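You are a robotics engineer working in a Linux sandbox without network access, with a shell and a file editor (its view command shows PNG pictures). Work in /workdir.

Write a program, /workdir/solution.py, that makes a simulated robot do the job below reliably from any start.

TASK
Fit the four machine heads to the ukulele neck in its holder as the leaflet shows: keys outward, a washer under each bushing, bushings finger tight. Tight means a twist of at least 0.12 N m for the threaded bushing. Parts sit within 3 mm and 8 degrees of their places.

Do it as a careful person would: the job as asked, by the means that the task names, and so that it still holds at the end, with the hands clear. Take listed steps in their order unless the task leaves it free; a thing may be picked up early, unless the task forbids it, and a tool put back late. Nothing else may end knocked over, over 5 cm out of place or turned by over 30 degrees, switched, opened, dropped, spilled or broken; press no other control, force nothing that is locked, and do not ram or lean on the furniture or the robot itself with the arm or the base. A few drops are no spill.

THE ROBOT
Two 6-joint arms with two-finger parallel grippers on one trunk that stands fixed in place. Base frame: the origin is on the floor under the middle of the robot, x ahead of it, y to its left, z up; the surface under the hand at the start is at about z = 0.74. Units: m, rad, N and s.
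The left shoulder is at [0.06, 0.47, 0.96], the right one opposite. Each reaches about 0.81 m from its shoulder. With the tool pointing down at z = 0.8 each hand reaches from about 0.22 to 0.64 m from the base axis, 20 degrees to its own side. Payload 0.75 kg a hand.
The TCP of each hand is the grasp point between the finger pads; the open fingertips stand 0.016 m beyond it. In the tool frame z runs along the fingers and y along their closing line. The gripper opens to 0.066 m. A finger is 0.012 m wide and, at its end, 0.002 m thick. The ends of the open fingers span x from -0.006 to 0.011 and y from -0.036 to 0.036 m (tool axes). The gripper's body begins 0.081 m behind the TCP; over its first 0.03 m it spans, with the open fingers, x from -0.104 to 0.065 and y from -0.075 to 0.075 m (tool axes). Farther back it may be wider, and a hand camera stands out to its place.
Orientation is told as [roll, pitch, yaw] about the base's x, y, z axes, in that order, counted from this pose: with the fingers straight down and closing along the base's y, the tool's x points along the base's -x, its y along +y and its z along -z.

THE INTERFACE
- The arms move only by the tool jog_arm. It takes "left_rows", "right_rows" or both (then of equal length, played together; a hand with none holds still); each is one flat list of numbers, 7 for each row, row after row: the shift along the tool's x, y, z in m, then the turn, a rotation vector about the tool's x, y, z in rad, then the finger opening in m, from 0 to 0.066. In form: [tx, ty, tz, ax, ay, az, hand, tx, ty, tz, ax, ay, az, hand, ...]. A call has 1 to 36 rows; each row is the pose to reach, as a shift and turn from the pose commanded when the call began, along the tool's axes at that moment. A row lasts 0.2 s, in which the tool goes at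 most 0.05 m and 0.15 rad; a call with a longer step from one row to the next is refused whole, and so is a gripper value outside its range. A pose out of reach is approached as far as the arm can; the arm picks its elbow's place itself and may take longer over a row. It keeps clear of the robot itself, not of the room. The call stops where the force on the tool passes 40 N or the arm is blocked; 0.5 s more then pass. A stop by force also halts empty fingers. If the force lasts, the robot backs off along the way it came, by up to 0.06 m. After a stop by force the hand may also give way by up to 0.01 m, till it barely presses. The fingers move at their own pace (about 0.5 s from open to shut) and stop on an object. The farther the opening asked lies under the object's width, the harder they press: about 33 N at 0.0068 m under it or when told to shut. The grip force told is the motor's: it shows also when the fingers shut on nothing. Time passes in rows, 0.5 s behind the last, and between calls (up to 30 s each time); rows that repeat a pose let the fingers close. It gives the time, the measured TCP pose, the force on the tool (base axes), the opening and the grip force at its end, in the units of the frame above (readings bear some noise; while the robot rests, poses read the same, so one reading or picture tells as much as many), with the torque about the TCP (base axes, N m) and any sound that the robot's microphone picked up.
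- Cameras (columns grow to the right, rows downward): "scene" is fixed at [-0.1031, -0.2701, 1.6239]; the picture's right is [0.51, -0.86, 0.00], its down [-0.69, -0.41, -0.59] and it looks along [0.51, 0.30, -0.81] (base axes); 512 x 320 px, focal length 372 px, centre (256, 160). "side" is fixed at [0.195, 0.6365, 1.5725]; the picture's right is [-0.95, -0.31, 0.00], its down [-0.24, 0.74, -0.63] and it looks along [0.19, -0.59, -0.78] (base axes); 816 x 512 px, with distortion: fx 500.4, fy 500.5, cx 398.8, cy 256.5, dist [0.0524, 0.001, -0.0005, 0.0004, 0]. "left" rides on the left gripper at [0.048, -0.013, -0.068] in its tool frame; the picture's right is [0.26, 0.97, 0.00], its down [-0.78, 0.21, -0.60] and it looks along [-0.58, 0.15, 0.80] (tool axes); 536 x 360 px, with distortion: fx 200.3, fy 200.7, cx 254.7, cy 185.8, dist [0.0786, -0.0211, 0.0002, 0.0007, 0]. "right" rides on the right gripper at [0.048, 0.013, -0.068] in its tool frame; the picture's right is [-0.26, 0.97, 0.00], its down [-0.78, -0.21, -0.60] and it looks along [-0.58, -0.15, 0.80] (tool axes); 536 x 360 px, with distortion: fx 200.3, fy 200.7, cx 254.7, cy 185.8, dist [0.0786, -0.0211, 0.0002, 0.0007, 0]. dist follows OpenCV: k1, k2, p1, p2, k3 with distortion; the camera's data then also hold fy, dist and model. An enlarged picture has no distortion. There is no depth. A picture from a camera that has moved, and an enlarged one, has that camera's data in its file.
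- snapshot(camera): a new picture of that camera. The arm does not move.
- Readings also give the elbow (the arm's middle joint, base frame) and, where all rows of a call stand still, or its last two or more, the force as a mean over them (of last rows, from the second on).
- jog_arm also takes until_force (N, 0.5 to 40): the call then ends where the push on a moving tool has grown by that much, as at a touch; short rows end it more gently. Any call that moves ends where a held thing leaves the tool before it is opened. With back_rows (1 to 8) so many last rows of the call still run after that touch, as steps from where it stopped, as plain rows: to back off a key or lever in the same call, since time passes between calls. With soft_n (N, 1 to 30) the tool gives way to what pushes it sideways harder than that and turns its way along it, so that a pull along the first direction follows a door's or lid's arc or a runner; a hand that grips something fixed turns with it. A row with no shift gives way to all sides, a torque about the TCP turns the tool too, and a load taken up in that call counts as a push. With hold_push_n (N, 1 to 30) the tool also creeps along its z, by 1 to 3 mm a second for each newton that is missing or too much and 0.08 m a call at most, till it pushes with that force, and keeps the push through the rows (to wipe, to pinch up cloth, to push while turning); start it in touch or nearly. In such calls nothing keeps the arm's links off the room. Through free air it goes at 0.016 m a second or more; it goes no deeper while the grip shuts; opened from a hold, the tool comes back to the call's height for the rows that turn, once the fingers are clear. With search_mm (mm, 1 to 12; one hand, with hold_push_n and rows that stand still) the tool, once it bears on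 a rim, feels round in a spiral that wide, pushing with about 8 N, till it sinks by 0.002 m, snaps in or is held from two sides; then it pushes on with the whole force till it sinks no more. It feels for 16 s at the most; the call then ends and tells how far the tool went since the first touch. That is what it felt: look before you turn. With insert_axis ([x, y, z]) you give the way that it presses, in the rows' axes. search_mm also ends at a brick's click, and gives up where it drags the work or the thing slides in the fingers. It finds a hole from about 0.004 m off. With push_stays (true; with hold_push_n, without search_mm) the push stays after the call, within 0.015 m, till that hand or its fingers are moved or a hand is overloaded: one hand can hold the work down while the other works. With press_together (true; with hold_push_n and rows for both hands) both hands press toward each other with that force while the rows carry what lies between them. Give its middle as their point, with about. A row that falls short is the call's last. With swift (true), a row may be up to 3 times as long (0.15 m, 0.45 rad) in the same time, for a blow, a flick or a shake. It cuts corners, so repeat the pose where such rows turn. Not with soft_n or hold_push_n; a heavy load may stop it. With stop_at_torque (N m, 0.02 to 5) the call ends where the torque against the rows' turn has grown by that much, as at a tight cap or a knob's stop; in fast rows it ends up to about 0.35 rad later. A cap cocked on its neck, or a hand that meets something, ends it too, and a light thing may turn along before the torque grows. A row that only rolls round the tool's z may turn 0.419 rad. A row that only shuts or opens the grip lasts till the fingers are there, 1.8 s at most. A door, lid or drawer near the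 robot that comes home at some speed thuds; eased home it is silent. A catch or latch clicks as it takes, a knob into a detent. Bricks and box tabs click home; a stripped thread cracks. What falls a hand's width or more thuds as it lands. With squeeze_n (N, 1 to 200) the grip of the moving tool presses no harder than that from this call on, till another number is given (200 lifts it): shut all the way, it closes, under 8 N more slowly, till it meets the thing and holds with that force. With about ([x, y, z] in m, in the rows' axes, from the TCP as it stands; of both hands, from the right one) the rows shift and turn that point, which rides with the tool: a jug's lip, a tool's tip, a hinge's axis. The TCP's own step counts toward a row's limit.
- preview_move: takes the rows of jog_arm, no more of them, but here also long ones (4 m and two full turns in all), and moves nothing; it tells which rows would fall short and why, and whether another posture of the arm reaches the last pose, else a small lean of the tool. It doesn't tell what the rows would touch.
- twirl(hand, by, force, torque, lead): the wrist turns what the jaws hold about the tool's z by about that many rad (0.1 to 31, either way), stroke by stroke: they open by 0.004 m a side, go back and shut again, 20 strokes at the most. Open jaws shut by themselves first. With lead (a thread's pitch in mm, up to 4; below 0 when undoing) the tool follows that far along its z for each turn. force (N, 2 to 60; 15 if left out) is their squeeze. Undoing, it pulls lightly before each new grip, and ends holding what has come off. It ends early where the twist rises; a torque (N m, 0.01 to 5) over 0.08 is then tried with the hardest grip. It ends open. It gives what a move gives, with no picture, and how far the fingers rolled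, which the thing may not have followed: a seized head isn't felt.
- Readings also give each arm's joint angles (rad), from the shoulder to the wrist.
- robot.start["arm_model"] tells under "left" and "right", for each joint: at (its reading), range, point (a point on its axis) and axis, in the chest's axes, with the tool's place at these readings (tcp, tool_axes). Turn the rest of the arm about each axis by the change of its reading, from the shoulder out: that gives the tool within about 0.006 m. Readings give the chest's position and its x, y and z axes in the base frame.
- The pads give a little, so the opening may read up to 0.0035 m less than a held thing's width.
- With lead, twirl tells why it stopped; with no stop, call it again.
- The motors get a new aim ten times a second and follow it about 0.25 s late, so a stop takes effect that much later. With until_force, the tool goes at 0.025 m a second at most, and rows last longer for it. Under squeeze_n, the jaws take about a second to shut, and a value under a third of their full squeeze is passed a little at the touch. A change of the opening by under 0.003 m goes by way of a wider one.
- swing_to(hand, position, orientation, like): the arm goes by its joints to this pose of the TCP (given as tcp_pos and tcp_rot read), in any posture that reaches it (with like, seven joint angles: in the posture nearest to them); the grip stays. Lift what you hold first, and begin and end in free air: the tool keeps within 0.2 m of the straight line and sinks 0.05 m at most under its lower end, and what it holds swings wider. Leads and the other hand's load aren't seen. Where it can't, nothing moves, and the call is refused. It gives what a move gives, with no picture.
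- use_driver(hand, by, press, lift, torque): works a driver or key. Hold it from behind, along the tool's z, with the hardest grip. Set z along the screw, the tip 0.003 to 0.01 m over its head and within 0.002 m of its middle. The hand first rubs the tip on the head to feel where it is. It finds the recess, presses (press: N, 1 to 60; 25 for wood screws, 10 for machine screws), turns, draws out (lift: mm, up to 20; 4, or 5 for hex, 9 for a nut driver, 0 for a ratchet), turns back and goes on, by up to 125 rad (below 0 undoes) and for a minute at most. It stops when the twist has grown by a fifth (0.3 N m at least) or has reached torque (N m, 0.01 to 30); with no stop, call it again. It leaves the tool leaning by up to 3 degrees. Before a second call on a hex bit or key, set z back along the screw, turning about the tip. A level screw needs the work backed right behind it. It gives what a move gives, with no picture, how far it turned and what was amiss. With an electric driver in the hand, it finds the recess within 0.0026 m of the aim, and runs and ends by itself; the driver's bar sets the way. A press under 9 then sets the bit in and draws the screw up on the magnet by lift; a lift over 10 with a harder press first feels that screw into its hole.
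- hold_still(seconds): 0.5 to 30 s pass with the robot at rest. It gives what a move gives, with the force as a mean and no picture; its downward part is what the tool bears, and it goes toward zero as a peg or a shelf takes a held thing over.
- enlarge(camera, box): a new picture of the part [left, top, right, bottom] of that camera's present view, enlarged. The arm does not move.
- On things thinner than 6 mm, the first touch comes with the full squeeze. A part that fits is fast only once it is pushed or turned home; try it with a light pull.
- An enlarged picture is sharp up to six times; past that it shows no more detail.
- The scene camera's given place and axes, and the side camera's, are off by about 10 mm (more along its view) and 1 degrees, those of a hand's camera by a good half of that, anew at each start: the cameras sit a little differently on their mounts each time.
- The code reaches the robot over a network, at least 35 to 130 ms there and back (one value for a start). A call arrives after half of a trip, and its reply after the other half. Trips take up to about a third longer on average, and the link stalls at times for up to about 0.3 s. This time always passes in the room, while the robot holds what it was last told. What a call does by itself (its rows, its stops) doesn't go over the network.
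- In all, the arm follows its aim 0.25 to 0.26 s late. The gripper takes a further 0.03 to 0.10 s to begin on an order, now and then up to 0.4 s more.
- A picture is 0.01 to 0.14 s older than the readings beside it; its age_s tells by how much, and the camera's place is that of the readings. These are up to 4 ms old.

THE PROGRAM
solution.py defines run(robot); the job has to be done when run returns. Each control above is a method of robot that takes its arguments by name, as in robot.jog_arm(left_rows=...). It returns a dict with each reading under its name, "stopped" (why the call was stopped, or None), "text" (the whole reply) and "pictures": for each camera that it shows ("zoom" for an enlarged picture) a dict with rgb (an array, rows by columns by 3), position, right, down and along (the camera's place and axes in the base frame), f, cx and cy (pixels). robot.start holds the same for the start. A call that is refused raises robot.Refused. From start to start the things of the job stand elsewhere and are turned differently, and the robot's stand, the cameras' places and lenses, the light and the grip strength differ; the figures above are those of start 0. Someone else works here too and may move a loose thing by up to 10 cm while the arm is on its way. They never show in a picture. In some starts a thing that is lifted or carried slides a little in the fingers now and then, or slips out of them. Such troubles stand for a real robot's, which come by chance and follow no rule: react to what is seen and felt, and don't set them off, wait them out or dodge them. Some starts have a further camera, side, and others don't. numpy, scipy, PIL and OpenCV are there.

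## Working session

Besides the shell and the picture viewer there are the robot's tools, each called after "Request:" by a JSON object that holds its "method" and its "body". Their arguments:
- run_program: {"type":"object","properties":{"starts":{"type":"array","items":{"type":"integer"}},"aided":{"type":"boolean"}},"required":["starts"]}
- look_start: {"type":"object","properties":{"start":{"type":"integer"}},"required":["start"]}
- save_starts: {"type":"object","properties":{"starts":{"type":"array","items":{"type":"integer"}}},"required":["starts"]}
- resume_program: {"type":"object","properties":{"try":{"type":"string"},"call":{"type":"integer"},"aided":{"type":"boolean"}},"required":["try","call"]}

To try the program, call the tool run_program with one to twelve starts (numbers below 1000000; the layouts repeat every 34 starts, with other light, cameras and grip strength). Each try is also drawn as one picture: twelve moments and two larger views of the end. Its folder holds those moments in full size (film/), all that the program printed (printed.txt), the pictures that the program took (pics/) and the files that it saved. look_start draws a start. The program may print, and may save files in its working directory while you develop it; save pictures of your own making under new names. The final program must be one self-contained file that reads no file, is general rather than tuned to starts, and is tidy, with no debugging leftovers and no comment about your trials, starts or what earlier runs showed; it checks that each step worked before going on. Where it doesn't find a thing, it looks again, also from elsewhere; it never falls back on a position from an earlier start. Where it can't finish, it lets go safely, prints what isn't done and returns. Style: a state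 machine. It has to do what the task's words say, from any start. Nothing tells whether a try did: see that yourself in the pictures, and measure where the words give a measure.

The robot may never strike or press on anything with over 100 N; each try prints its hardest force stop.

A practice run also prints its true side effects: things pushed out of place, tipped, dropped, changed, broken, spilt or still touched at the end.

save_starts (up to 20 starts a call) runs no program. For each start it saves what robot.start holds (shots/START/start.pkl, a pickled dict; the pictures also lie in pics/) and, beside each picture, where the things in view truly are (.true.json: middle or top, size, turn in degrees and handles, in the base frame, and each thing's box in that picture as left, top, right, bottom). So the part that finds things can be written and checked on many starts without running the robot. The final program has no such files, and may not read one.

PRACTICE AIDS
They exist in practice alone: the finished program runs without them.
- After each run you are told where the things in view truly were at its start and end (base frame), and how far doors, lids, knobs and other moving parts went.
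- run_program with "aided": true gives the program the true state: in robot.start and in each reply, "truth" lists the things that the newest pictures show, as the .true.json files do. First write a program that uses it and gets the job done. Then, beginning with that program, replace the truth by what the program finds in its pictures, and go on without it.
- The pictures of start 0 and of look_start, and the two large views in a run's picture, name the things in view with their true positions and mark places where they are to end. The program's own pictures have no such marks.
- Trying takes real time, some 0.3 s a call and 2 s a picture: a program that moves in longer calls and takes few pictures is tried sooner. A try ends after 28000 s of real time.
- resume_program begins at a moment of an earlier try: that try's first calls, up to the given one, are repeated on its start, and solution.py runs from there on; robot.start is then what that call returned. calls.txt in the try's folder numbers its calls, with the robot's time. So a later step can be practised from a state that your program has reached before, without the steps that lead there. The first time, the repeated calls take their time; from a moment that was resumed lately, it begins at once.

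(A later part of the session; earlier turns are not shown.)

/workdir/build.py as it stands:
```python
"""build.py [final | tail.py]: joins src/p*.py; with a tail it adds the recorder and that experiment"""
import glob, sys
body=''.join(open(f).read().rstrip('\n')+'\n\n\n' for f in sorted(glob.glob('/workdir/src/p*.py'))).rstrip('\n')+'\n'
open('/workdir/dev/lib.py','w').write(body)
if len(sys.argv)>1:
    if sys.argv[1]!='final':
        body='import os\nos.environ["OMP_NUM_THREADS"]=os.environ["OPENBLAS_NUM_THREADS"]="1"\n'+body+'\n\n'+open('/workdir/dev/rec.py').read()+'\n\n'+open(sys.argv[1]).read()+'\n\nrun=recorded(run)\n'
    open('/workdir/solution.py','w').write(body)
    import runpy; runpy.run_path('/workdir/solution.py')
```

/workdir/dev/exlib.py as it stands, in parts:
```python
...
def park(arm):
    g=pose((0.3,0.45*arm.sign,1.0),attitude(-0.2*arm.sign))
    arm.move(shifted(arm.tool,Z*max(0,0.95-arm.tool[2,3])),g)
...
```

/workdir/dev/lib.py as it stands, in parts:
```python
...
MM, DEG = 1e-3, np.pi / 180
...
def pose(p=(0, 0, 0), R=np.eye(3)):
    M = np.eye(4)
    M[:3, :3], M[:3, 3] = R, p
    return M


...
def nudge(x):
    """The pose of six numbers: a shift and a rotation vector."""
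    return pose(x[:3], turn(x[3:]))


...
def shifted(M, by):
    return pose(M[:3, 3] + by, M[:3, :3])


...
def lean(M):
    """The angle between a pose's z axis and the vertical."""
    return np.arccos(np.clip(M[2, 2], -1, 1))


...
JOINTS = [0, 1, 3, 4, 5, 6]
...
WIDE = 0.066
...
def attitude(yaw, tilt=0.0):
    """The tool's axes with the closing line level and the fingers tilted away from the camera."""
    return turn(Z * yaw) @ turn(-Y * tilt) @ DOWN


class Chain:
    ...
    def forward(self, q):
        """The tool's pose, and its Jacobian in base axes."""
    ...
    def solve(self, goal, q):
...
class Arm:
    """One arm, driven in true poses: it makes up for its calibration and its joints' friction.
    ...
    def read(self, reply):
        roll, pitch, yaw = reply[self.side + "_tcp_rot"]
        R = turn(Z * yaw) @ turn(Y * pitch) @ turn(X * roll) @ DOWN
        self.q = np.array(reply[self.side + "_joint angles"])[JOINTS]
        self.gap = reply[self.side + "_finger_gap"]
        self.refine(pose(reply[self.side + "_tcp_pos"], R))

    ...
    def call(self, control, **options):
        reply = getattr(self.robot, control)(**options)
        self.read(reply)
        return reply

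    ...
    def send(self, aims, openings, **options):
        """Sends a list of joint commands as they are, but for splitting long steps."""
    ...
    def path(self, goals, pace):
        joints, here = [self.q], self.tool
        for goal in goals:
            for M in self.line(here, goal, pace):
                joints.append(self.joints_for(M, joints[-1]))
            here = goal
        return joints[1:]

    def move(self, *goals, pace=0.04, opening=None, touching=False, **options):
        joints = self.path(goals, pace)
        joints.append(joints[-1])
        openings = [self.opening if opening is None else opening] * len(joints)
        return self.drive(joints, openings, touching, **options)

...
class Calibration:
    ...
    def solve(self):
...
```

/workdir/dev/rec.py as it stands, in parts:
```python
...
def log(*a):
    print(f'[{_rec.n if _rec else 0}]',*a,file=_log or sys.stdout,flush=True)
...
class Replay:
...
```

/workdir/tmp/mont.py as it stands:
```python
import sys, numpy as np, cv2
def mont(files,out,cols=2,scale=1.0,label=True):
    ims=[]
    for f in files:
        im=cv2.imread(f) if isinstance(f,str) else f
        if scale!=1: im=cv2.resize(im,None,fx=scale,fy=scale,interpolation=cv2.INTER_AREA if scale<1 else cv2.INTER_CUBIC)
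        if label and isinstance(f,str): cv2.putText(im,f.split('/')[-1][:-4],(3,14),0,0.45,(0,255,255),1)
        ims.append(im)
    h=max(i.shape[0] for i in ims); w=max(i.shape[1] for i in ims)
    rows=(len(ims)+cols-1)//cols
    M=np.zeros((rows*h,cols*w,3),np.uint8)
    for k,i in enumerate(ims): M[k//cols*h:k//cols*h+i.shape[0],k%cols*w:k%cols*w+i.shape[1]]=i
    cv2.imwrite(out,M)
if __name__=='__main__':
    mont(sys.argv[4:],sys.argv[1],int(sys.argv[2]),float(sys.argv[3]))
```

```bash
cd /workdir; cut -c1-420 $(ls -d runs/* | tail -1)/log.txt | tail -n +14 | head -90
```

```text
[29] chi [1.6, 5.0, 1.9, 3.2, 4.9, 5.7, 4.3, 2.3, 2.6, 3.8, 2.8, 3.0]
[29] [453.88  20.49 742.15] -90.09248626621014
[29] [ 0.43 -0.21  0.21 -1.04  0.   -0.83 -0.02  0.56  0.17 -0.1 ] [-2.4   0.27  8.51] [ 0.26 -0.42 -0.25]
[29] [-0.43  0.65 -0.31  0.71  1.78  1.42  1.    0.23  0.95  1.13] [ 4.87 -0.22  7.7 ] [-0.43  0.18  0.15]
[29] no plan {'name': 'machine head', 'centre': [0.552, -0.104, 0.765], 'size': [0.03, 0.058, 0.05], 'yaw': -102.0, 'tilt': 0, 'foot_top_z': [0.74, 0.79]}
[29] plan left 3 (120, 0)
[32] head 0.69 0.39 [387.03 272.81 741.5 ] mm [  -0.03   -0.06 -110.3 ] deg
[34] arrive [1.99 2.61 2.89] mm [-0.38  0.29 -0.17] deg
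[35] settle True 1 [-0.04  0.31 -0.21] mm [0.1  0.05 0.32] deg
[36] gap 0.0086 [-0.29  0.07 -0.71] mm [0.17 0.03 0.33] deg
[38] inhand 0.65 [ 0.03  0.96 -0.73] mm [-0.47 -1.49 -1.82] deg [0.08 0.06 0.21 3.94 5.09 2.09]
[40] inhand 0.65 [ 0.36 -0.03  0.96] mm [0.34 0.83 0.44] deg
[40] holder 0.76 0.77 [ 0.13 -0.15  0.67] mm [-0.29  0.02 -0.  ] deg
[46] settle False 6 [ 0.53 -1.96  5.41] mm [-0.21  0.09  0.07] deg
[47] inhand 0.64 [ 0.06 -0.11  0.13] mm [-0.06 -0.01 -0.04] deg
[47] holder 0.79 0.79 [ 0.    0.08 -0.02] mm [ 0.01 -0.   -0.01] deg
[53] settle False 6 [ 0.07 -0.3   6.35] mm [-0.1  -0.06  0.18] deg
[54] inhand 0.66 [-0.09  0.04  0.32] mm [ 0.22  0.5  -0.11] deg
[54] holder 0.8 0.84 [-0.1  -0.07 -0.33] mm [-0.01  0.    0.02] deg
[54] final [-0.12  0.03  6.75] mm [0.11 0.45 0.05] deg
[55] down 0.004 [ 0.71 -0.65  1.13] mm [-0.48 -0.13 -0.05] deg [-11.0, 12.8, 0.7]
[56] down 0.001 [ 0.44 -0.74 -0.1 ] mm [-0.11  0.07  0.03] deg [12.5, -14.1, 0.5]
[57] down -0.002 [-0.64  0.32 -0.29] mm [-0.14  0.07 -0.06] deg [-14.7, 16.3, 8.6]
[62] placed 0.44 [-0.16  0.22 -0.9 ] mm [ 0.36  0.33 -0.57] deg
[63] plan right 1 (260, 10)
[66] head 0.72 0.64 [ 466.64 -186.7   741.35] mm [-0.07 -0.11  5.41] deg
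[68] arrive [-1.26 -0.29  5.06] mm [ 0.42 -0.42 -0.01] deg
[74] settle False 6 [-0.16  0.55 -0.04] mm [ 0.42 -0.39 -0.02] deg
[75] gap 0.0086 [-0.54  0.21  0.87] mm [ 0.2  -0.29 -0.01] deg
[77] inhand 0.65 [ 0.1  -1.96 -0.11] mm [-1.4   0.35  1.29] deg [0.05 0.09 0.18 6.16 3.96 2.58]
[79] inhand 0.63 [-0.03  0.07  0.25] mm [0.69 0.08 0.11] deg
[79] holder 0.82 0.69 [-0.13 -0.18 -0.03] mm [-0.15  0.15  0.11] deg
[85] settle False 6 [1.14 2.08 6.27] mm [ 0.6  -0.43 -0.04] deg
[86] inhand 0.67 [-0.1  0.1  0. ] mm [0.72 0.17 0.13] deg
[86] holder 0.79 0.52 [-0.03  0.12  0.14] mm [ 0.01 -0.04 -0.02] deg
[92] settle False 6 [-0.2  -1.05  7.13] mm [-0.19  0.01 -0.14] deg
[93] inhand 0.62 [ 0.01  0.03 -0.03] mm [ 0.19 -0.04  0.04] deg
[93] holder 0.76 0.57 [ 0.19  0.09 -0.22] mm [ 0.03  0.01 -0.04] deg
[93] final [-1.39  0.38  6.81] mm [ 0.09 -0.05 -0.08] deg
[94] down 0.004 [-0.23 -1.08  6.78] mm [-0.36  0.32 -0.02] deg [-1.9, -3.5, -1.4]
[95] down 0.001 [-1.59 -2.95  6.51] mm [-0.68  0.26 -0.11] deg [-6.7, -9.0, 7.7]
[96] down -0.002 [-2.72 -3.72  6.54] mm [-1.04  0.91 -0.14] deg [4.3, 5.6, 15.2]
[98] time: 164.8
left_tcp_pos: [0.295, 0.4487, 0.9992]
left_tcp_rot: [-0.035, -0.016, -0.176]
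left_force: [0.2, 0.3, -0.3]
left_mean force: [1.24, -0.27, -0.24]
left_torque: [0.01, 0.02, 0.01]
left_finger_gap: 0.0218
left_grasp_force: 0.1
left_joint angles: [0.059, -0.394, 0.0, 2.169, 0.038, 1.356, -0.126]
left_elbow: [-0.0001, 0.474, 1.26]
right_tcp_pos: [0.4354, 0.0019, 0.8071]
right_tcp_rot: [-0.029
[98] search [-3.15 -3.65  5.26] mm [-0.38  0.71 -1.13] deg
[102] placed 0.35 [-1.14 -0.1   0.91] mm [-0.83  1.09  4.56] deg
[103] plan right 0 (20, 20)
[106] head 0.8 0.69 [ 449.98 -106.9   741.62] mm [ -0.02   0.16 -28.01] deg
[108] arrive [0.93 0.79 1.13] mm [-0.03 -0.15 -0.01] deg
[114] settle False 6 [ 0.35  0.71 -0.47] mm [-0.04 -0.15 -0.11] deg
[115] gap 0.0086 [ 0.09  0.04 -0.49] mm [ 0.11  0.04 -0.1 ] deg
[117] inhand 0.62 [1.74 0.5  0.38] mm [ 0.58 -1.33 -0.52] deg [0.15 0.09 0.29 4.67 6.02 8.41]
[119] inhand 0.52 [-0.24 -0.08  0.33] mm [-0.43 -0.61  0.07] deg
[119] holder 0.83 0.61 [0.08 0.56 0.27] mm [-0.01  0.15  0.13] deg
[125] settle False 6 [-0.99 -0.41  5.44] mm [-0.18  0.11 -0.26] deg
[126] inhand 0.58 [0.13 0.05 0.62] mm [ 0.22 -1.11  0.45] deg
[126] holder 0.85 0.59 [ 0.33 -0.31  0.34] mm [-0.09 -0.05 -0.06] deg
[132] settle False 6 [-1.37  0.03  6.23] mm [0.18 0.16 0.04] deg
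[133] inhand 0.6 [-0.33 -0.03  0.28] mm [ 0.05 -0.07 -0.93] deg
[133] holder 0.83 0.57 [-0.09  0.07 -0.25] mm [-0.    0.02  0.07] deg
[133] final [-1.44 -0.59  6.17] mm [ 0.19  0.07 -0.98] deg
[134] down 0.004 [-0.83  0.    3.88] mm [ 0.1   0.24 -0.17] deg [-10.9, -11.8, 2.2]
[135] down 0.001 [-0.27  0.68  1.66] mm [ 0.12 -0.06 -0.04] deg [3.0, 4.0, 7.4]
[136] down -0.002 [-0.1   1.19  1.56] mm [ 0.26 -0.13 -0.01] deg [3.0, 4.4, 10.2]
[141] placed 0.7 [-0.64  0.34  1.24] mm [-0.07 -0.05 -0.11] deg
[142] end; real 243 cpu 6
```

```bash
cd /workdir; cat > tmp/t6.py <<'E'
exec(open('/workdir/dev/dv.py').read())
np.set_printoptions(precision=1)
R=Replay(sys.argv[1]); A={s:Arm(R,s) for s in('left','right')}; cmd={s:a.q.copy() for s,a in A.items()}; n=0
for name,kw,r in R.L[1:]:
    n+=1
    if name!='jog_arm': continue
    for s,a in A.items():
        if s+'_rows' in kw:
            q0=a.q.copy(); c0=cmd[s]; a.read(r); rows=np.reshape(kw[s+'_rows'],(-1,7))
            cmd[s]=a.chain.solve(a.chain.forward(c0)[0]@nudge(rows[-1,:6]),a.q)
            if any(int(x.split('-')[0])<=n<=int(x.split('-')[1]) for x in sys.argv[2:]): print(n,len(rows),'%.1f'%r['time'],'dcmd',(cmd[s]-c0)*1e3,'dq',(a.q-q0)*1e3,'lead',(cmd[s]-a.q)*1e3)
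        else: a.read(r)
E
python3 tmp/t6.py runs/011_start0 33-57 79-92
```

```text
33 2 72.3 dcmd [ -1.2  50.3  46.1   5.4 -79.3  33.6] dq [ -0.1  49.3  34.8   1.7 -79.7  40.2] lead [  0.2   7.4   6.4 -13.1  -5.2   9.4]
34 3 73.5 dcmd [ -0.7  47.9   7.7   1.8 -55.7  -5.2] dq [  0.3  48.5   8.8   3.4 -58.6  -1. ] lead [ -0.8   6.8   5.2 -14.8  -2.3   5.2]
35 2 74.5 dcmd [  0.5 -30.4 -17.5   0.5   9.1  -1.5] dq [ -0.7  -4.7  -6.4   5.4   2.6 -13.3] lead [  0.5 -18.8  -5.8 -19.6   4.2  17.1]
36 2 75.6 dcmd [-0. -0.  0.  0. -0. -0.] dq [-0.3 -0.9 -0.7  1.   0.6 -1.2] lead [  0.8 -17.9  -5.1 -20.6   3.6  18.2]
37 4 77.0 dcmd [  0.7 -49.4  -8.2  -1.4  57.1  -4.7] dq [  0.5 -50.5  -5.7  -0.9  56.8   0.1] lead [  1.1 -16.8  -7.7 -21.1   3.9  13.5]
39 21 81.9 dcmd [ 320.6  532.2 -973.6  -10.7  464.3 -871.8] dq [ 319.9  511.1 -987.1  -21.9  469.  -859.4] lead [ 1.8  4.3  5.8 -9.9 -0.8  1. ]
41 2 83.0 dcmd [ -7.8   9.7 -10.5  16.9 -18.8 -15.5] dq [ -3.8  10.2  -6.9  13.3 -12.  -17. ] lead [-2.3  3.8  2.2 -6.4 -7.7  2.5]
42 2 83.9 dcmd [  0.3 -24.5  -9.    0.2  18.    5.8] dq [ -0.2   0.6 -10.4  -0.2  16.6   5.1] lead [ -1.8 -21.4   3.6  -6.   -6.3   3.2]
43 2 84.9 dcmd [ 2.7 32.9 -5.5  0.  -4.8 -6. ] dq [ -0.1   1.5   1.9  -1.4 -13.6   0.1] lead [ 1.   9.9 -3.8 -4.6  2.5 -2.9]
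44 2 85.8 dcmd [  0.3 -30.   -3.7   1.1  10.2  -0.1] dq [-0.2 -0.  -6.3  0.7 13.3 -0.2] lead [  1.5 -20.   -1.2  -4.1  -0.7  -2.8]
45 2 86.8 dcmd [-0.3 31.7 -3.2  0.4  2.9  0. ] dq [ 0.3  9.5 -8.9  0.   8.3  0.3] lead [ 0.9  2.2  4.5 -3.8 -6.1 -3.1]
46 2 87.7 dcmd [  0.3 -24.2 -11.4   0.4  10.8  -0.1] dq [ 0.1  0.5 -3.9 -0.4  5.9  0.3] lead [  1.1 -22.6  -3.   -2.9  -1.2  -3.5]
48 2 88.9 dcmd [-3.3  2.5 -2.3  1.2 -9.9  0.1] dq [  0.   -0.6 -15.1   0.4  -0.7  -1.7] lead [ -2.3 -19.5   9.8  -2.1 -10.4  -1.7]
49 2 89.8 dcmd [-0.3 33.3 11.7  0.9 15.8  0. ] dq [-0.4  8.3  4.2  2.7  8.7 -0.4] lead [-2.2  5.4 17.3 -3.9 -3.4 -1.3]
50 2 90.8 dcmd [  0.3 -28.1 -21.7   0.   -0.1  -0.1] dq [ 0.5  0.6 -4.3  0.3  1.4  0.4] lead [ -2.4 -23.3  -0.1  -4.3  -4.8  -1.8]
51 2 91.8 dcmd [ 0.   0.7 -2.7  0.   6.  -0. ] dq [ 0.  -0.4 -0.2  0.2 -1.2 -0.9] lead [ -2.4 -22.1  -2.6  -4.5   2.5  -0.9]
52 2 92.7 dcmd [-0.  -0.1  0.2  0.  -0.2  6. ] dq [-0.6 -1.2  1.   0.2 -0.6  3.5] lead [ -1.9 -21.   -3.3  -4.6   2.8   1.6]
53 2 93.7 dcmd [-0.  -0.7  1.4 -0.  -1.3 -6. ] dq [-0.  -0.5 -0.4 -0.   0.3  0. ] lead [ -1.9 -21.2  -1.5  -4.6   1.2  -4.4]
55 3 95.0 dcmd [ -2.   43.1 -12.2   4.3   6.7  -0.8] dq [  0.3  20.8 -20.2   0.7  14.   -1.7] lead [-4.2  1.1  6.5 -1.1 -6.1 -3.5]
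56 2 95.9 dcmd [  0.1 -25.8  20.1  -0.  -16.3   0.1] dq [ -1.2  -6.2  16.3   1.7 -17.2  -0.3] lead [ -2.8 -18.5  10.3  -2.8  -5.2  -3.1]
57 3 97.1 dcmd [ -0.2  34.2 -15.7  -0.   -6.5  -0.1] dq [ -0.    8.  -15.   -0.4   7.4  -1.5] lead [ -3.    7.7   9.5  -2.5 -19.1  -1.7]
80 2 132.3 dcmd [ -5.    3.   23.4  18.2 -32.9 -11.9] dq [ -3.6   5.2   3.7  20.7 -17.3 -12.5] lead [ -1.3  -1.   21.1   5.6 -16.3  -4.2]
81 2 133.2 dcmd [  2.8 -28.8 -20.2   0.4   1.   -0.1] dq [  1.2   0.2 -10.3  -0.6  -1.3  -0.5] lead [  0.4 -30.   11.2   6.5 -14.   -3.8]
82 2 134.2 dcmd [-2.8 33.3 11.6 -0.4 15.4  0.6] dq [-1.1  3.2  3.8  2.   7.9 -4.7] lead [-1.4  0.1 19.   4.1 -6.4  1.5]
83 2 135.2 dcmd [ -0.1 -30.4 -17.6  -5.7  -9.9   5.9] dq [ 0.9 -0.5 -0.6 -2.3 -4.2  4. ] lead [ -2.4 -29.8   2.    0.7 -12.1   3.4]
84 2 136.1 dcmd [-0.1  0.   0.1  5.9  9.9  0. ] dq [-1.  -1.  -1.8 -0.8  1.3  0.6] lead [ -1.5 -28.9   4.    7.3  -3.5   2.8]
85 2 137.1 dcmd [ 3.1  0.5 17.5 -0.1  0.2  0. ] dq [-0.  -1.7  8.4  0.9  1.4  0.8] lead [  1.6 -26.7  13.    6.4  -4.7   2. ]
87 2 138.2 dcmd [ -6.9  -3.6   9.7  11.3 -20.1 -11.5] dq [ -3.   -4.1   8.8   9.1 -13.2  -8.8] lead [ -2.3 -26.2  13.9   8.6 -11.6  -0.8]
88 2 139.1 dcmd [-0.  -2.9  6.2  0.9 -5.9  5.4] dq [ 0.1 -0.5  0.3  0.1 -0.5  2. ] lead [ -2.4 -28.6  19.8   9.4 -17.    2.6]
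89 2 140.1 dcmd [ 0.  -0.2  0.5  0.7 -1.2 -6. ] dq [-0.2 -0.4  0.3 -0.  -0.1 -0.2] lead [ -2.2 -28.5  20.   10.1 -18.1  -3.2]
90 2 141.1 dcmd [ 0.  -0.2  0.4  0.7 -1.5 -0. ] dq [-0.  -0.3  0.3  0.  -0.1  0. ] lead [ -2.2 -28.4  20.1  10.8 -19.5  -3.2]
91 2 142.0 dcmd [ 0.  -0.2  0.4  0.7 -1.7 -0. ] dq [ -0.5  -4.7  10.8   3.5 -12.2  -4.3] lead [ -1.6 -23.9   9.7   8.   -9.    1.1]
92 2 143.0 dcmd [-0.  -4.7 -8.3  0.4 -8.9  5.1] dq [ 0.3 -0.4 -0.8  2.5 -5.4  5.1] lead [ -2.  -28.3   2.2   5.9 -12.6   1.1]
```

```bash
cd /workdir; cat > dev/e3.py <<'E'
exec(open('/workdir/dev/exlib.py').read())
def run(robot):
    L=Arm(robot,'left'); R=Arm(robot,'right'); park(R); np.set_printoptions(precision=1)
    P=lambda:np.array(_rec.last['left_tcp_pos'])
    for g in (pose((0.44,0.03,0.87),attitude(-0.8,20*DEG)),):
        L.move(g); c=L.command.copy(); J=L.chain.forward(L.q)[1][:3]
        for j,st,n in ((1,4,16),(2,3,14),(4,2,12),(0,1,10)):
            for sg in (-1,1):
                out=[]
                for k in range(n):
                    p=P(); c[j]+=sg*st*1e-3; L.send([c.copy()],[WIDE]); out.append((P()-p)@J[:,j]/(J[:,j]@J[:,j])*1e3)
                log('stair',j,sg*st,np.array(out))
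        rng=np.random.default_rng(0); np.set_printoptions(precision=2)
        for name,back,shape in (('step',[6,-48,-32,10,18,10],[1,1,0,0]),('ramp',[6,-48,-32,10,18,10],[1,1,.4,.2,0,0]),('big',[10,-65,-45,15,28,15],[1,1,.3,0,0]),('short',[6,-48,-32,10,18,10],[1,0])):
            E=[]
            for k in range(9):
                a=c+rng.normal(size=6)*1.5e-3; L.send([a+np.array(back)*1e-3*s for s in shape],[WIDE]*len(shape)); E.append((P()-L.chain.forward(a)[0][:3,3])*1e3)
            E=np.array(E); log(name,'mean',E[1:].mean(0),'sd',E[1:].std(0),'first',E[0]-E[1:].mean(0))
            p=P(); L.call('hold_still',seconds=2); log('creep',(P()-p)*1e3)
E
python3 build.py dev/e3.py
```

```text
(no output)
```

Request:
{"method": "run_program", "body": {"starts": [1]}}

```text
start 1: the program ran to its end; ended at 151 s after 146 calls; force stops 0; side effects: none; picture: runs/012_start1/film.png
truly, at the start (base frame, m): machine head middle [0.478, -0.062, 0.765], turned 20.0 degrees; machine head middle [0.637, -0.077, 0.765], turned -26.0 degrees; machine head middle [0.546, -0.188, 0.765], turned -96.0 degrees; machine head middle [0.238, -0.067, 0.765], turned 171.0 degrees; bass ukulele neck middle [0.333, 0.239, 0.754], turned -97.0 degrees; washer middle [0.319, -0.057, 0.759], turned -87.0 degrees; washer middle [0.322, -0.102, 0.759], turned -87.0 degrees; washer middle [0.324, -0.147, 0.759], turned -87.0 degrees; washer middle [0.327, -0.192, 0.759], turned -87.0 degrees; threaded bushing middle [0.455, -0.126, 0.747], turned -85.0 degrees; threaded bushing middle [0.417, -0.255, 0.747], turned -141.0 degrees; threaded bushing middle [0.323, -0.242, 0.747], turned -106.0 degrees; threaded bushing middle [0.577, -0.106, 0.747], turned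 -51.0 degrees; washer board middle [0.348, -0.123, 0.749], turned -87.0 degrees
truly, at the end (base frame, m): machine head middle [0.478, -0.062, 0.765], turned 20.0 degrees; machine head middle [0.637, -0.077, 0.765], turned -26.0 degrees; machine head middle [0.546, -0.188, 0.765], turned -96.0 degrees; machine head middle [0.238, -0.067, 0.765], turned 171.0 degrees; bass ukulele neck middle [0.333, 0.239, 0.754], turned -97.0 degrees; washer middle [0.319, -0.057, 0.759], turned -87.0 degrees; washer middle [0.322, -0.102, 0.759], turned -87.0 degrees; washer middle [0.324, -0.147, 0.759], turned -87.0 degrees; washer middle [0.327, -0.192, 0.759], turned -87.0 degrees; threaded bushing middle [0.455, -0.126, 0.747], turned -85.0 degrees; threaded bushing middle [0.417, -0.255, 0.747], turned -141.0 degrees; threaded bushing middle [0.323, -0.242, 0.747], turned -106.0 degrees; threaded bushing middle [0.577, -0.106, 0.747], turned -51.0 degrees; washer board middle [0.348, -0.123, 0.749], turned -87.0 degrees; leaflet middle [0.74, 0.235, 0.873], turned -70.0 degrees
```

```bash
cd /workdir; cut -c1-420 $(ls -d runs/* | tail -1)/log.txt; python3 - <<'E'
import sys; sys.path.insert(0,'tmp'); import glob
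from mont import mont
f=sorted(glob.glob('runs/011_start0/v*.jpg')); mont([f[i] for i in (0,1,2,4,5,6,8,11,12,13,15,18)],'tmp/m.png',4,0.85)
E
```

```text
[18] stair 1 -4 [-0.9 -1.6 -0.4 -0.8 -1.7 -0.3  0.2 -1.2 -0.5 -3.2 -6.9 -2.5 -4.7 -9.4 -0.5 -5.8]
[34] stair 1 4 [-1.1  0.  -0.2 -0.2  2.1  0.   1.5 -0.1  2.8  2.   8.   1.7  3.4  6.5  1.8  7.9]
[48] stair 2 -3 [ 2.2 -3.6 -4.3 -0.2 -5.1 -0.2 -3.8 -0.1 -3.7 -5.4 -2.6 -3.8 -3.6 -2.3]
[62] stair 2 3 [-1.   1.8  2.8  1.3  5.3  6.8  1.4  4.9  3.   3.   1.9  3.1  2.7  2.1]
[74] stair 4 -2 [ 2.4  0.5 -0.5 -4.5 -0.8 -5.2  0.2  0.2 -8.  -0.1  0.5  0.5]
[86] stair 4 2 [ 0.2  0.   2.   0.8  0.2 10.8 -0.5  0.   2.2  5.8  0.   3. ]
[96] stair 0 -1 [ 0.1 -1.2 -1.6  0.   0.  -1.8 -1.   0.  -0.1 -2.3]
[106] stair 0 1 [-0.1  0.   0.   0.   0.   0.1  1.1  1.5  1.5  0.7]
[115] step mean [ 1.19 -2.6   5.29] sd [1.5  0.94 1.05] first [-1.14  0.    0.47]
[116] creep [-0.1  0.3 -1. ]
[125] ramp mean [-0.01 -2.55  5.78] sd [0.61 0.52 0.87] first [ 1.5   0.39 -1.23]
[126] creep [ 0.   0.1 -0.4]
[135] big mean [-0.61 -2.24  5.29] sd [0.55 0.88 0.96] first [ 0.37  1.33 -0.67]
[136] creep [ 0.3  0.4 -0.6]
[145] short mean [ 0.44 -2.46  5.96] sd [0.57 0.73 0.81] first [ 1.19 -0.74  1.5 ]
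[146] creep [ 0.   0.6 -0.5]
[146] end; real 122 cpu 1
```

View /workdir/tmp/m.png

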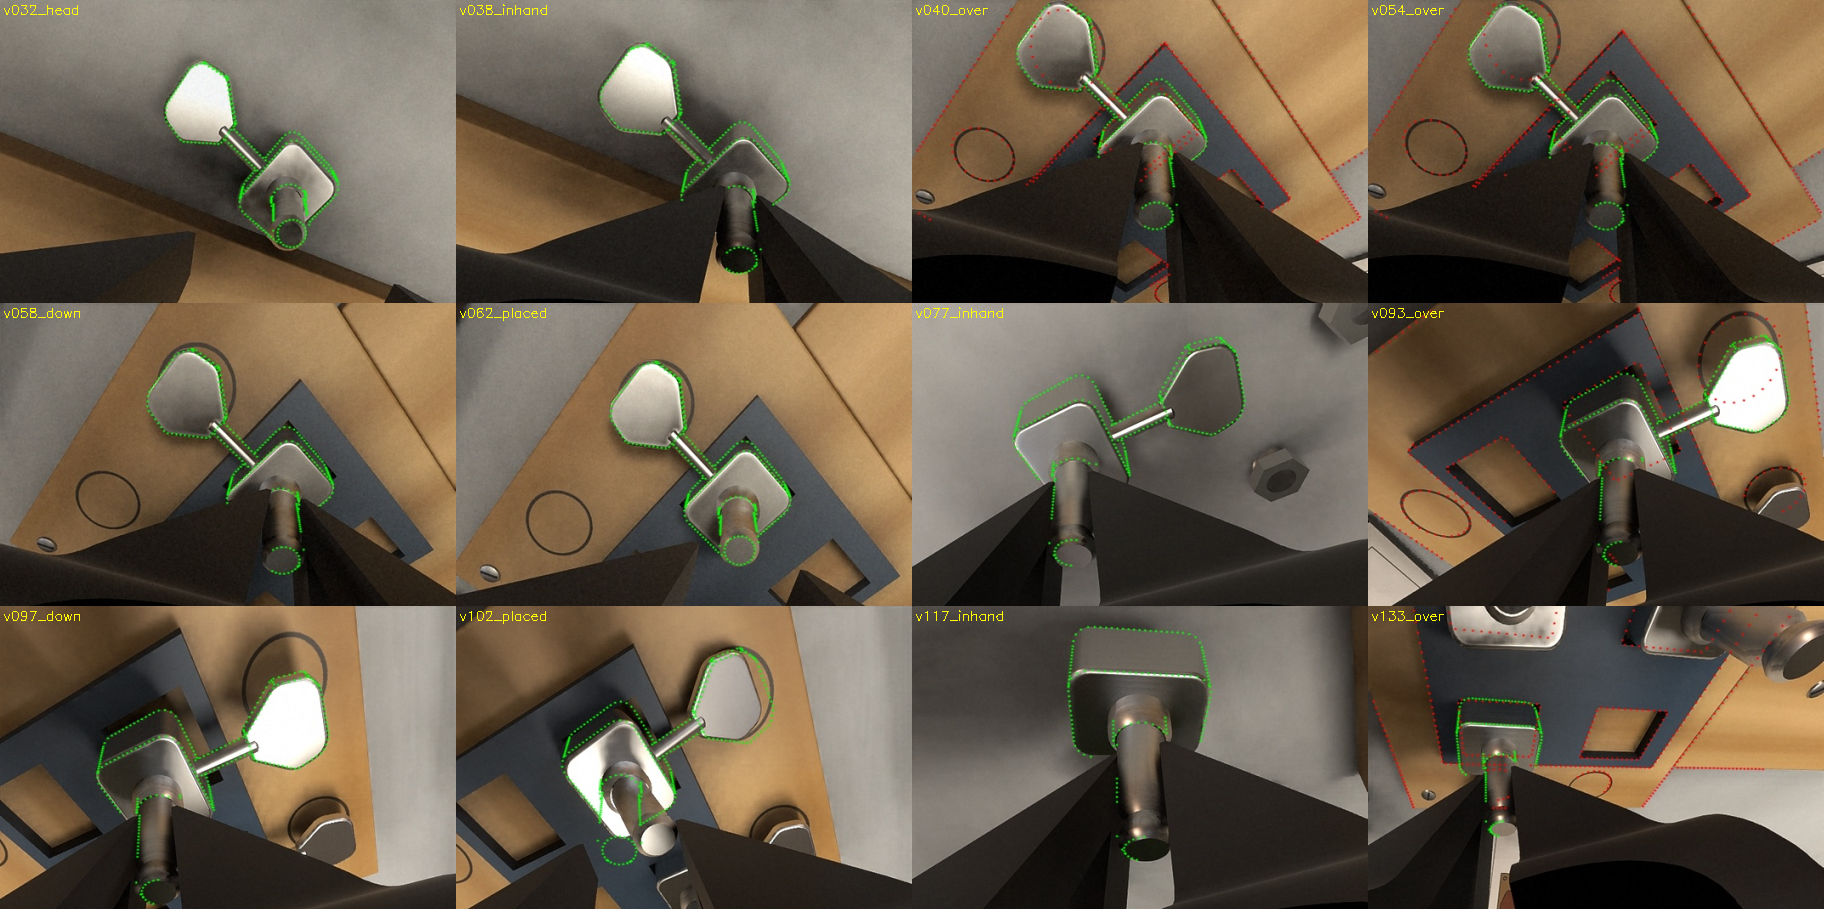

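```bash
cd /workdir; cat > tmp/t7.py <<'E'
exec(open('/workdir/dev/dv.py').read())
np.set_printoptions(precision=1,formatter={'float':lambda x:'%5.1f'%x})
R=Replay('runs/012_start1'); a=Arm(R,'left'); c=a.q.copy(); n=0; prev=None
for name,kw,r in R.L[1:]:
    n+=1; a.read(r)
    if 'left_rows' in kw: c=a.chain.solve(a.chain.forward(c)[0]@nudge(np.reshape(kw['left_rows'],(-1,7))[-1,:6]),a.q)
    raw=np.array(r['left_joint angles'])[JOINTS]
    if n==2: q0=a.q.copy(); c0=c.copy(); p0=np.array(r['left_tcp_pos']); r0=np.array(r['left_tcp_rot']); print(a.q*57.3)
    J=a.chain.forward(a.q)[1]; tau=J.T@np.r_[r['left_force'],r['left_torque']]
    if 2<=n<=12 or 20<=n<=30 or 35<=n<=42 or 62<=n<=86 : print(n,'c',((c-c0)*1e3)[[1,2,4]],'q',(a.q-q0)*1e3,'raw',((raw-q0)*1e3)[[1,2,4]],'p',(r['left_tcp_pos']-p0)*1e3,'tau',tau[[1,2,4]]*10)
E
python3 tmp/t7.py
```

```text
[ 49.6  38.0  71.9  -1.7  50.2   4.6]
2 c [  0.0   0.0   0.0] q [  0.0   0.0   0.0   0.0   0.0   0.0] raw [ -0.3  -1.7   1.0] p [  0.0   0.0   0.0] tau [ 10.8  35.6  24.9]
3 c [ -4.0   0.0  -0.0] q [ -0.1   0.0  -0.6  -0.1  -2.8  -0.8] raw [  1.7  -1.7  -3.0] p [  0.5  -0.5   0.4] tau [  1.2  15.4  12.9]
4 c [ -8.0   0.0  -0.0] q [ -0.2   0.3  -3.2  -0.3  -3.4  -0.8] raw [  1.7  -3.7  -3.0] p [  1.1  -1.1   1.2] tau [ 13.4  29.2  16.0]
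5 c [-12.0   0.0  -0.0] q [ -0.2   0.2  -3.8  -0.4  -2.9  -0.6] raw [  1.7  -4.7  -3.0] p [  1.2  -1.1   1.4] tau [ 15.6  22.8  12.0]
6 c [-16.0   0.0  -0.0] q [ -0.3   0.8  -7.1  -0.2   2.1  -0.8] raw [  1.7  -6.7   1.0] p [  1.2  -1.1   1.9] tau [ 19.0  25.6  11.5]
7 c [-20.0   0.0  -0.0] q [ -0.6   0.5  -7.9  -3.5  -3.2  -1.7] raw [  1.7  -8.7  -4.0] p [  2.5  -1.6   2.7] tau [  0.3 -17.4 -11.8]
8 c [-24.0   0.0  -0.0] q [ -0.5   0.2  -7.8  -2.9  -3.1  -0.4] raw [ -0.3  -8.7  -4.0] p [  2.4  -1.7   2.9] tau [ 14.9   5.1  -2.4]
9 c [-28.0   0.0  -0.0] q [ -0.3  -0.2  -8.1  -3.5   0.9   0.1] raw [ -0.3  -8.7   1.0] p [  2.0  -1.2   2.9] tau [ 24.7  16.8   2.8]
10 c [-32.0   0.0  -0.0] q [ -0.5  -0.7  -8.4  -2.9  -1.8  -0.4] raw [ -0.3  -8.7  -3.0] p [  2.4  -1.7   3.5] tau [ 16.5  -2.7  -7.5]
11 c [-36.0   0.0  -0.0] q [ -0.6  -1.1  -8.7  -2.9  -0.8  -0.5] raw [ -0.3  -8.7  -1.0] p [  2.4  -1.6   3.8] tau [ 23.6   5.6  -4.6]
12 c [-40.0   0.0  -0.0] q [ -0.3  -2.8 -12.3  -3.5   4.3  -0.1] raw [ -2.3 -11.7   4.0] p [  2.5  -1.8   5.7] tau [ 30.0   8.1  -5.4]
20 c [-56.0   0.0  -0.0] q [ -0.6 -32.6 -11.9  -0.6  -3.5  -2.6] raw [-31.3 -13.7  -3.0] p [  4.6  -4.7  23.6] tau [ -3.1 -31.1 -20.9]
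21 c [-52.0   0.0  -0.0] q [ -0.8 -32.6 -12.2  -0.6  -3.4  -2.7] raw [-31.3 -13.7  -3.0] p [  4.7  -4.7  23.7] tau [  2.8  -8.5  -7.9]
22 c [-48.0   0.0  -0.0] q [ -0.7 -33.3 -11.1  -0.9  -4.8  -2.5] raw [-31.3 -11.7  -4.0] p [  4.7  -4.7  23.8] tau [  0.7 -15.6 -10.1]
23 c [-44.0   0.0  -0.0] q [ -0.9 -32.6  -9.7  -0.3  -2.4  -2.9] raw [-31.3 -10.7  -3.0] p [  4.2  -4.0  22.7] tau [  6.3  13.5   6.5]
24 c [-40.0   0.0  -0.0] q [ -0.8 -32.5  -9.9  -0.3  -1.8  -2.8] raw [-31.3 -10.7  -1.0] p [  4.1  -4.0  22.7] tau [ -4.8  -3.0   0.5]
25 c [-36.0   0.0  -0.0] q [ -0.7 -30.6 -10.5  -0.2  -1.9  -2.8] raw [-29.3 -10.7  -3.0] p [  4.1  -4.1  21.8] tau [  6.3  30.8  20.9]
26 c [-32.0   0.0  -0.0] q [ -0.6 -30.2 -10.6  -0.4  -4.7  -2.6] raw [-29.3 -10.7  -4.0] p [  4.4  -4.5  21.8] tau [-10.2  -1.5   3.5]
27 c [-28.0   0.0  -0.0] q [ -0.8 -27.9  -9.9  -2.2  -4.5  -1.7] raw [-28.3 -10.7  -4.0] p [  4.4  -4.0  20.2] tau [-23.4 -10.4   1.2]
28 c [-24.0   0.0  -0.0] q [ -0.8 -27.2  -6.5  -2.3 -10.6  -1.6] raw [-26.3  -6.7 -10.0] p [  4.5  -4.1  19.0] tau [-18.8 -14.6  -3.0]
29 c [-20.0   0.0  -0.0] q [ -0.4 -20.7  -4.4   1.6 -10.6  -2.8] raw [-21.3  -4.7 -10.0] p [  3.2  -3.8  14.4] tau [ -9.0   7.6   8.5]
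30 c [-16.0   0.0  -0.0] q [ -0.6 -18.9  -4.6   0.5 -10.1  -3.1] raw [-17.3  -4.7 -10.0] p [  3.3  -3.5  13.4] tau [ -7.2   5.8   7.1]
35 c [ -0.0  -3.0  -0.0] q [ -1.0   1.0  -4.2   1.9  -6.4  -7.5] raw [  1.7  -4.7  -6.0] p [  1.7  -1.6   1.3] tau [  7.6  33.4  21.1]
36 c [ -0.0  -6.0  -0.0] q [ -1.4   4.1 -14.2   2.1   1.8  -8.1] raw [  3.7 -13.7   1.0] p [  2.6  -2.3   2.5] tau [ 10.8  37.2  23.2]
37 c [ -0.0  -9.0  -0.0] q [ -1.2   5.0 -16.4   1.0  -6.9  -7.3] raw [  4.7 -17.7  -6.0] p [  4.0  -3.9   3.3] tau [ -5.5  -1.9   1.9]
38 c [ -0.0 -12.0  -0.0] q [ -1.2   5.4 -17.0   1.0  -6.9  -7.3] raw [  4.7 -17.7  -6.0] p [  4.1  -4.0   3.3] tau [  1.3  18.8  13.7]
39 c [ -0.0 -15.0  -0.0] q [ -1.0   5.5 -24.5   1.0  -0.7  -7.4] raw [  4.7 -25.7  -1.0] p [  4.7  -4.8   5.5] tau [ 10.6  33.7  20.5]
40 c [ -0.0 -18.0  -0.0] q [ -0.6   5.6 -25.1  -0.7   0.2  -6.2] raw [  4.7 -25.7   1.0] p [  4.7  -4.8   5.6] tau [ 14.1  31.8  18.0]
41 c [ -0.0 -21.0  -0.0] q [ -0.5   5.6 -27.5  -1.4  -3.5  -5.4] raw [  6.7 -27.7  -3.0] p [  5.6  -5.8   6.7] tau [ -4.5   0.2   3.1]
42 c [ -0.0 -24.0  -0.0] q [ -0.6   5.8 -27.8  -1.4  -3.5  -5.5] raw [  6.7 -27.7  -3.0] p [  5.7  -5.8   6.7] tau [  9.1  27.1  16.9]
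62 c [ -0.0   0.0  -0.0] q [ -0.8   7.9 -10.0  -5.3  -9.4  -2.4] raw [  8.7 -10.7 -10.0] p [  3.5  -2.2  -0.4] tau [-11.0 -20.9 -10.6]
63 c [ -0.0   0.0  -2.0] q [ -0.9   7.4  -7.9  -5.2 -10.5  -2.6] raw [  8.7  -8.7 -10.0] p [  3.3  -1.9  -0.8] tau [  1.2   4.5   2.0]
64 c [ -0.0   0.0  -4.0] q [ -0.8   7.9  -8.7  -5.1  -9.0  -2.6] raw [  8.7  -8.7 -10.0] p [  3.2  -1.9  -0.9] tau [  4.9  24.2  15.0]
65 c [ -0.0   0.0  -6.0] q [ -0.9   7.9  -9.0  -5.1  -8.8  -2.7] raw [  8.7  -8.7 -10.0] p [  3.3  -1.9  -0.8] tau [  6.6  23.7  14.1]
66 c [ -0.0   0.0  -8.0] q [ -0.5   8.1 -12.8  -5.2  -6.5  -2.3] raw [  8.7 -13.7  -6.0] p [  3.5  -2.5   0.2] tau [ 12.5  36.0  21.6]
67 c [ -0.0   0.0 -10.0] q [ -0.5   8.3 -13.4  -5.2  -6.3  -2.4] raw [  8.7 -13.7  -6.0] p [  3.6  -2.6   0.3] tau [ 10.1  30.0  17.9]
68 c [ -0.0   0.0 -12.0] q [ -0.4   8.5 -13.5  -0.3 -11.5  -2.2] raw [  8.7 -13.7 -11.0] p [  3.6  -3.9   0.6] tau [ -9.5 -11.2  -3.5]
69 c [ -0.0   0.0 -14.0] q [ -0.4   8.6 -13.4  -0.3 -11.7  -2.1] raw [  8.7 -13.7 -11.0] p [  3.6  -3.9   0.5] tau [-15.1 -14.3  -4.2]
70 c [ -0.0   0.0 -16.0] q [ -0.4   8.8 -13.4  -0.3 -11.8  -2.1] raw [  8.7 -13.7 -11.0] p [  3.6  -3.9   0.4] tau [ -4.7  -1.8   1.1]
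71 c [ -0.0   0.0 -18.0] q [ -0.8   7.9 -11.5   0.8 -22.5  -3.0] raw [  8.7 -13.7 -22.0] p [  4.6  -5.0   1.0] tau [-14.3 -19.1  -8.2]
72 c [ -0.0   0.0 -20.0] q [ -0.9   8.0 -11.2   0.8 -23.3  -3.1] raw [  8.7 -13.7 -24.0] p [  4.7  -5.0   0.9] tau [-11.1 -11.5  -4.1]
73 c [ -0.0   0.0 -22.0] q [ -0.4   7.9 -10.6  -0.9 -23.7  -1.7] raw [  8.7 -11.7 -24.0] p [  4.6  -5.0   0.8] tau [ -8.1  -9.5  -3.6]
74 c [ -0.0   0.0 -24.0] q [ -0.5   7.9 -10.2  -0.9 -23.9  -1.8] raw [  8.7 -11.7 -24.0] p [  4.6  -4.9   0.7] tau [  1.7   4.6   2.3]
75 c [ -0.0   0.0 -22.0] q [ -0.5   8.0 -10.2  -0.9 -24.1  -1.8] raw [  8.7 -11.7 -24.0] p [  4.6  -4.9   0.6] tau [ -5.4  -1.7   0.0]
76 c [ -0.0   0.0 -20.0] q [ -0.5   8.5 -11.3  -0.8 -22.4  -1.9] raw [  8.7 -11.7 -24.0] p [  4.6  -4.9   0.6] tau [-10.0  -4.3   0.8]
77 c [ -0.0   0.0 -18.0] q [ -0.5   9.4 -10.3  -0.8 -23.7  -1.9] raw [ 10.7 -10.7 -24.0] p [  4.5  -4.8  -0.2] tau [-14.0 -21.7 -10.0]
78 c [ -0.0   0.0 -16.0] q [ -0.5   9.2  -9.7  -0.8 -23.9  -1.8] raw [ 10.7 -10.7 -24.0] p [  4.4  -4.7  -0.3] tau [ -0.4   9.7   6.1]
79 c [ -0.0   0.0 -14.0] q [ -0.9   9.3  -9.5   0.8 -24.2  -3.1] raw [ 10.7 -10.7 -24.0] p [  4.4  -4.7  -0.4] tau [-14.7 -15.1  -6.4]
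80 c [ -0.0   0.0 -12.0] q [ -0.9   9.3 -10.2  -0.0 -12.0  -2.6] raw [ 10.7 -10.7 -13.0] p [  3.2  -3.0  -1.0] tau [  5.3  24.5  15.5]
81 c [ -0.0   0.0 -10.0] q [ -0.8   9.3 -10.6  -0.0 -11.8  -2.5] raw [ 10.7 -10.7 -13.0] p [  3.2  -3.1  -0.9] tau [  6.7  12.5   6.3]
82 c [ -0.0   0.0  -8.0] q [ -0.8   9.3 -10.6  -0.0 -11.8  -2.5] raw [ 10.7 -10.7 -13.0] p [  3.2  -3.1  -0.9] tau [  5.3  12.1   6.6]
83 c [ -0.0   0.0  -6.0] q [ -0.6   9.4  -9.1  -1.5 -12.6  -3.2] raw [ 10.7 -10.7 -13.0] p [  3.1  -2.8  -1.4] tau [ -8.3 -20.1 -10.8]
84 c [ -0.0   0.0  -4.0] q [ -0.4   8.5  -6.5  -1.3 -10.6  -3.0] raw [ 10.7  -8.7 -10.0] p [  2.3  -2.1  -1.9] tau [  7.0  13.6   6.5]
85 c [ -0.0   0.0  -2.0] q [ -0.4   8.5  -6.6  -1.5 -10.5  -1.3] raw [ 10.7  -8.7 -10.0] p [  2.3  -2.1  -1.9] tau [  3.8   7.9   3.7]
86 c [ -0.0   0.0  -0.0] q [ -0.3   8.8  -7.4  -1.2  -6.4  -2.3] raw [ 10.7  -8.7  -6.0] p [  1.9  -1.7  -2.1] tau [  6.5  16.7   8.6]
```

```bash
cd /workdir; cat > dev/e3.py <<'E'
exec(open('/workdir/dev/exlib.py').read())
def run(robot):
    L=Arm(robot,'left'); R=Arm(robot,'right'); park(R); np.set_printoptions(precision=1,formatter={'float':lambda x:'%.1f'%x})
    P=lambda:np.array(_rec.last['left_tcp_pos'])
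    def series(name,f,n):
        out=[]
        for k in range(n): p=P(); f(k); out.append((P()-p)*1e3)
        log(name,*out)
    def rep(name,f,n=8):
        E=[];Q=[]
        for k in range(n): f(); E.append((P()-L.chain.forward(c)[0][:3,3])*1e3); Q.append((L.q-c)*1e3)
        log(name,'mean',np.mean(E[1:],0),'sd',np.std(E[1:],0),'q',np.mean(Q[1:],0),np.std(Q[1:],0))
    L.move(pose((0.44,0.03,0.87),attitude(-0.8,20*DEG))); c=L.command.copy()
    series('hold',lambda k:L.call('hold_still',seconds=0.5),8)
    series('zero',lambda k:L.call('jog_arm',left_rows=[0,0,0,0,0,0,WIDE]),8)
    series('tiny y',lambda k:L.call('jog_arm',left_rows=[0,0.0003*(1 if k<8 else -1),0,0,0,0,WIDE]),16)
    series('tiny x',lambda k:L.call('jog_arm',left_rows=[0.0005*(1 if k<10 else -1),0,0,0,0,0,WIDE]),20)
    back=np.array([6,-48,-32,10,18,10])*1e-3
    go=lambda shape,b=back,**k:L.send([c+b*s for s in shape],[WIDE]*len(shape),**k)
    rep('same',lambda:go([1,1,.4,.2,0,0]))
    rep('long hold',lambda:go([1,1,.4,.2]+[0]*14))
    rep('slow',lambda:go([1,1,*np.linspace(.6,0,14),0]))
    rep('decay',lambda:go([1,-.4,.35,-.3,.25,-.2,.15,-.12,.1,-.07,.05,0,0]))
    up=L.chain.solve(shifted(L.chain.forward(c)[0],Z*0.025),c)-c; log('up',up*1e3)
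    rep('vertical',lambda:go([1,1,.6,.3,0,0],up))
    rep('vertical uf',lambda:go([1,1,.6,.3,0,0],up,until_force=35))
    series('hold long',lambda k:L.call('hold_still',seconds=4),5)
E
python3 build.py dev/e3.py
```

```text
(no output)
```

Request:
{"method": "run_program", "body": {"starts": [1]}}

```text
start 1: the program ran to its end; ended at 215 s after 107 calls; force stops 0; side effects: none; picture: runs/013_start1/film.png
truly, at the start (base frame, m): machine head middle [0.478, -0.062, 0.765], turned 20.0 degrees; machine head middle [0.637, -0.077, 0.765], turned -26.0 degrees; machine head middle [0.546, -0.188, 0.765], turned -96.0 degrees; machine head middle [0.238, -0.067, 0.765], turned 171.0 degrees; bass ukulele neck middle [0.333, 0.239, 0.754], turned -97.0 degrees; washer middle [0.319, -0.057, 0.759], turned -87.0 degrees; washer middle [0.322, -0.102, 0.759], turned -87.0 degrees; washer middle [0.324, -0.147, 0.759], turned -87.0 degrees; washer middle [0.327, -0.192, 0.759], turned -87.0 degrees; threaded bushing middle [0.455, -0.126, 0.747], turned -85.0 degrees; threaded bushing middle [0.417, -0.255, 0.747], turned -141.0 degrees; threaded bushing middle [0.323, -0.242, 0.747], turned -106.0 degrees; threaded bushing middle [0.577, -0.106, 0.747], turned -51.0 degrees; washer board middle [0.348, -0.123, 0.749], turned -87.0 degrees
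truly, at the end (base frame, m): machine head middle [0.478, -0.062, 0.765], turned 20.0 degrees; machine head middle [0.637, -0.077, 0.765], turned -26.0 degrees; machine head middle [0.546, -0.188, 0.765], turned -96.0 degrees; machine head middle [0.238, -0.067, 0.765], turned 171.0 degrees; bass ukulele neck middle [0.333, 0.239, 0.754], turned -97.0 degrees; washer middle [0.319, -0.057, 0.759], turned -87.0 degrees; washer middle [0.322, -0.102, 0.759], turned -87.0 degrees; washer middle [0.324, -0.147, 0.759], turned -87.0 degrees; washer middle [0.327, -0.192, 0.759], turned -87.0 degrees; threaded bushing middle [0.455, -0.126, 0.747], turned -85.0 degrees; threaded bushing middle [0.417, -0.255, 0.747], turned -141.0 degrees; threaded bushing middle [0.323, -0.242, 0.747], turned -106.0 degrees; threaded bushing middle [0.577, -0.106, 0.747], turned -51.0 degrees; washer board middle [0.348, -0.123, 0.749], turned -87.0 degrees; leaflet middle [0.74, 0.235, 0.873], turned -70.0 degrees
```

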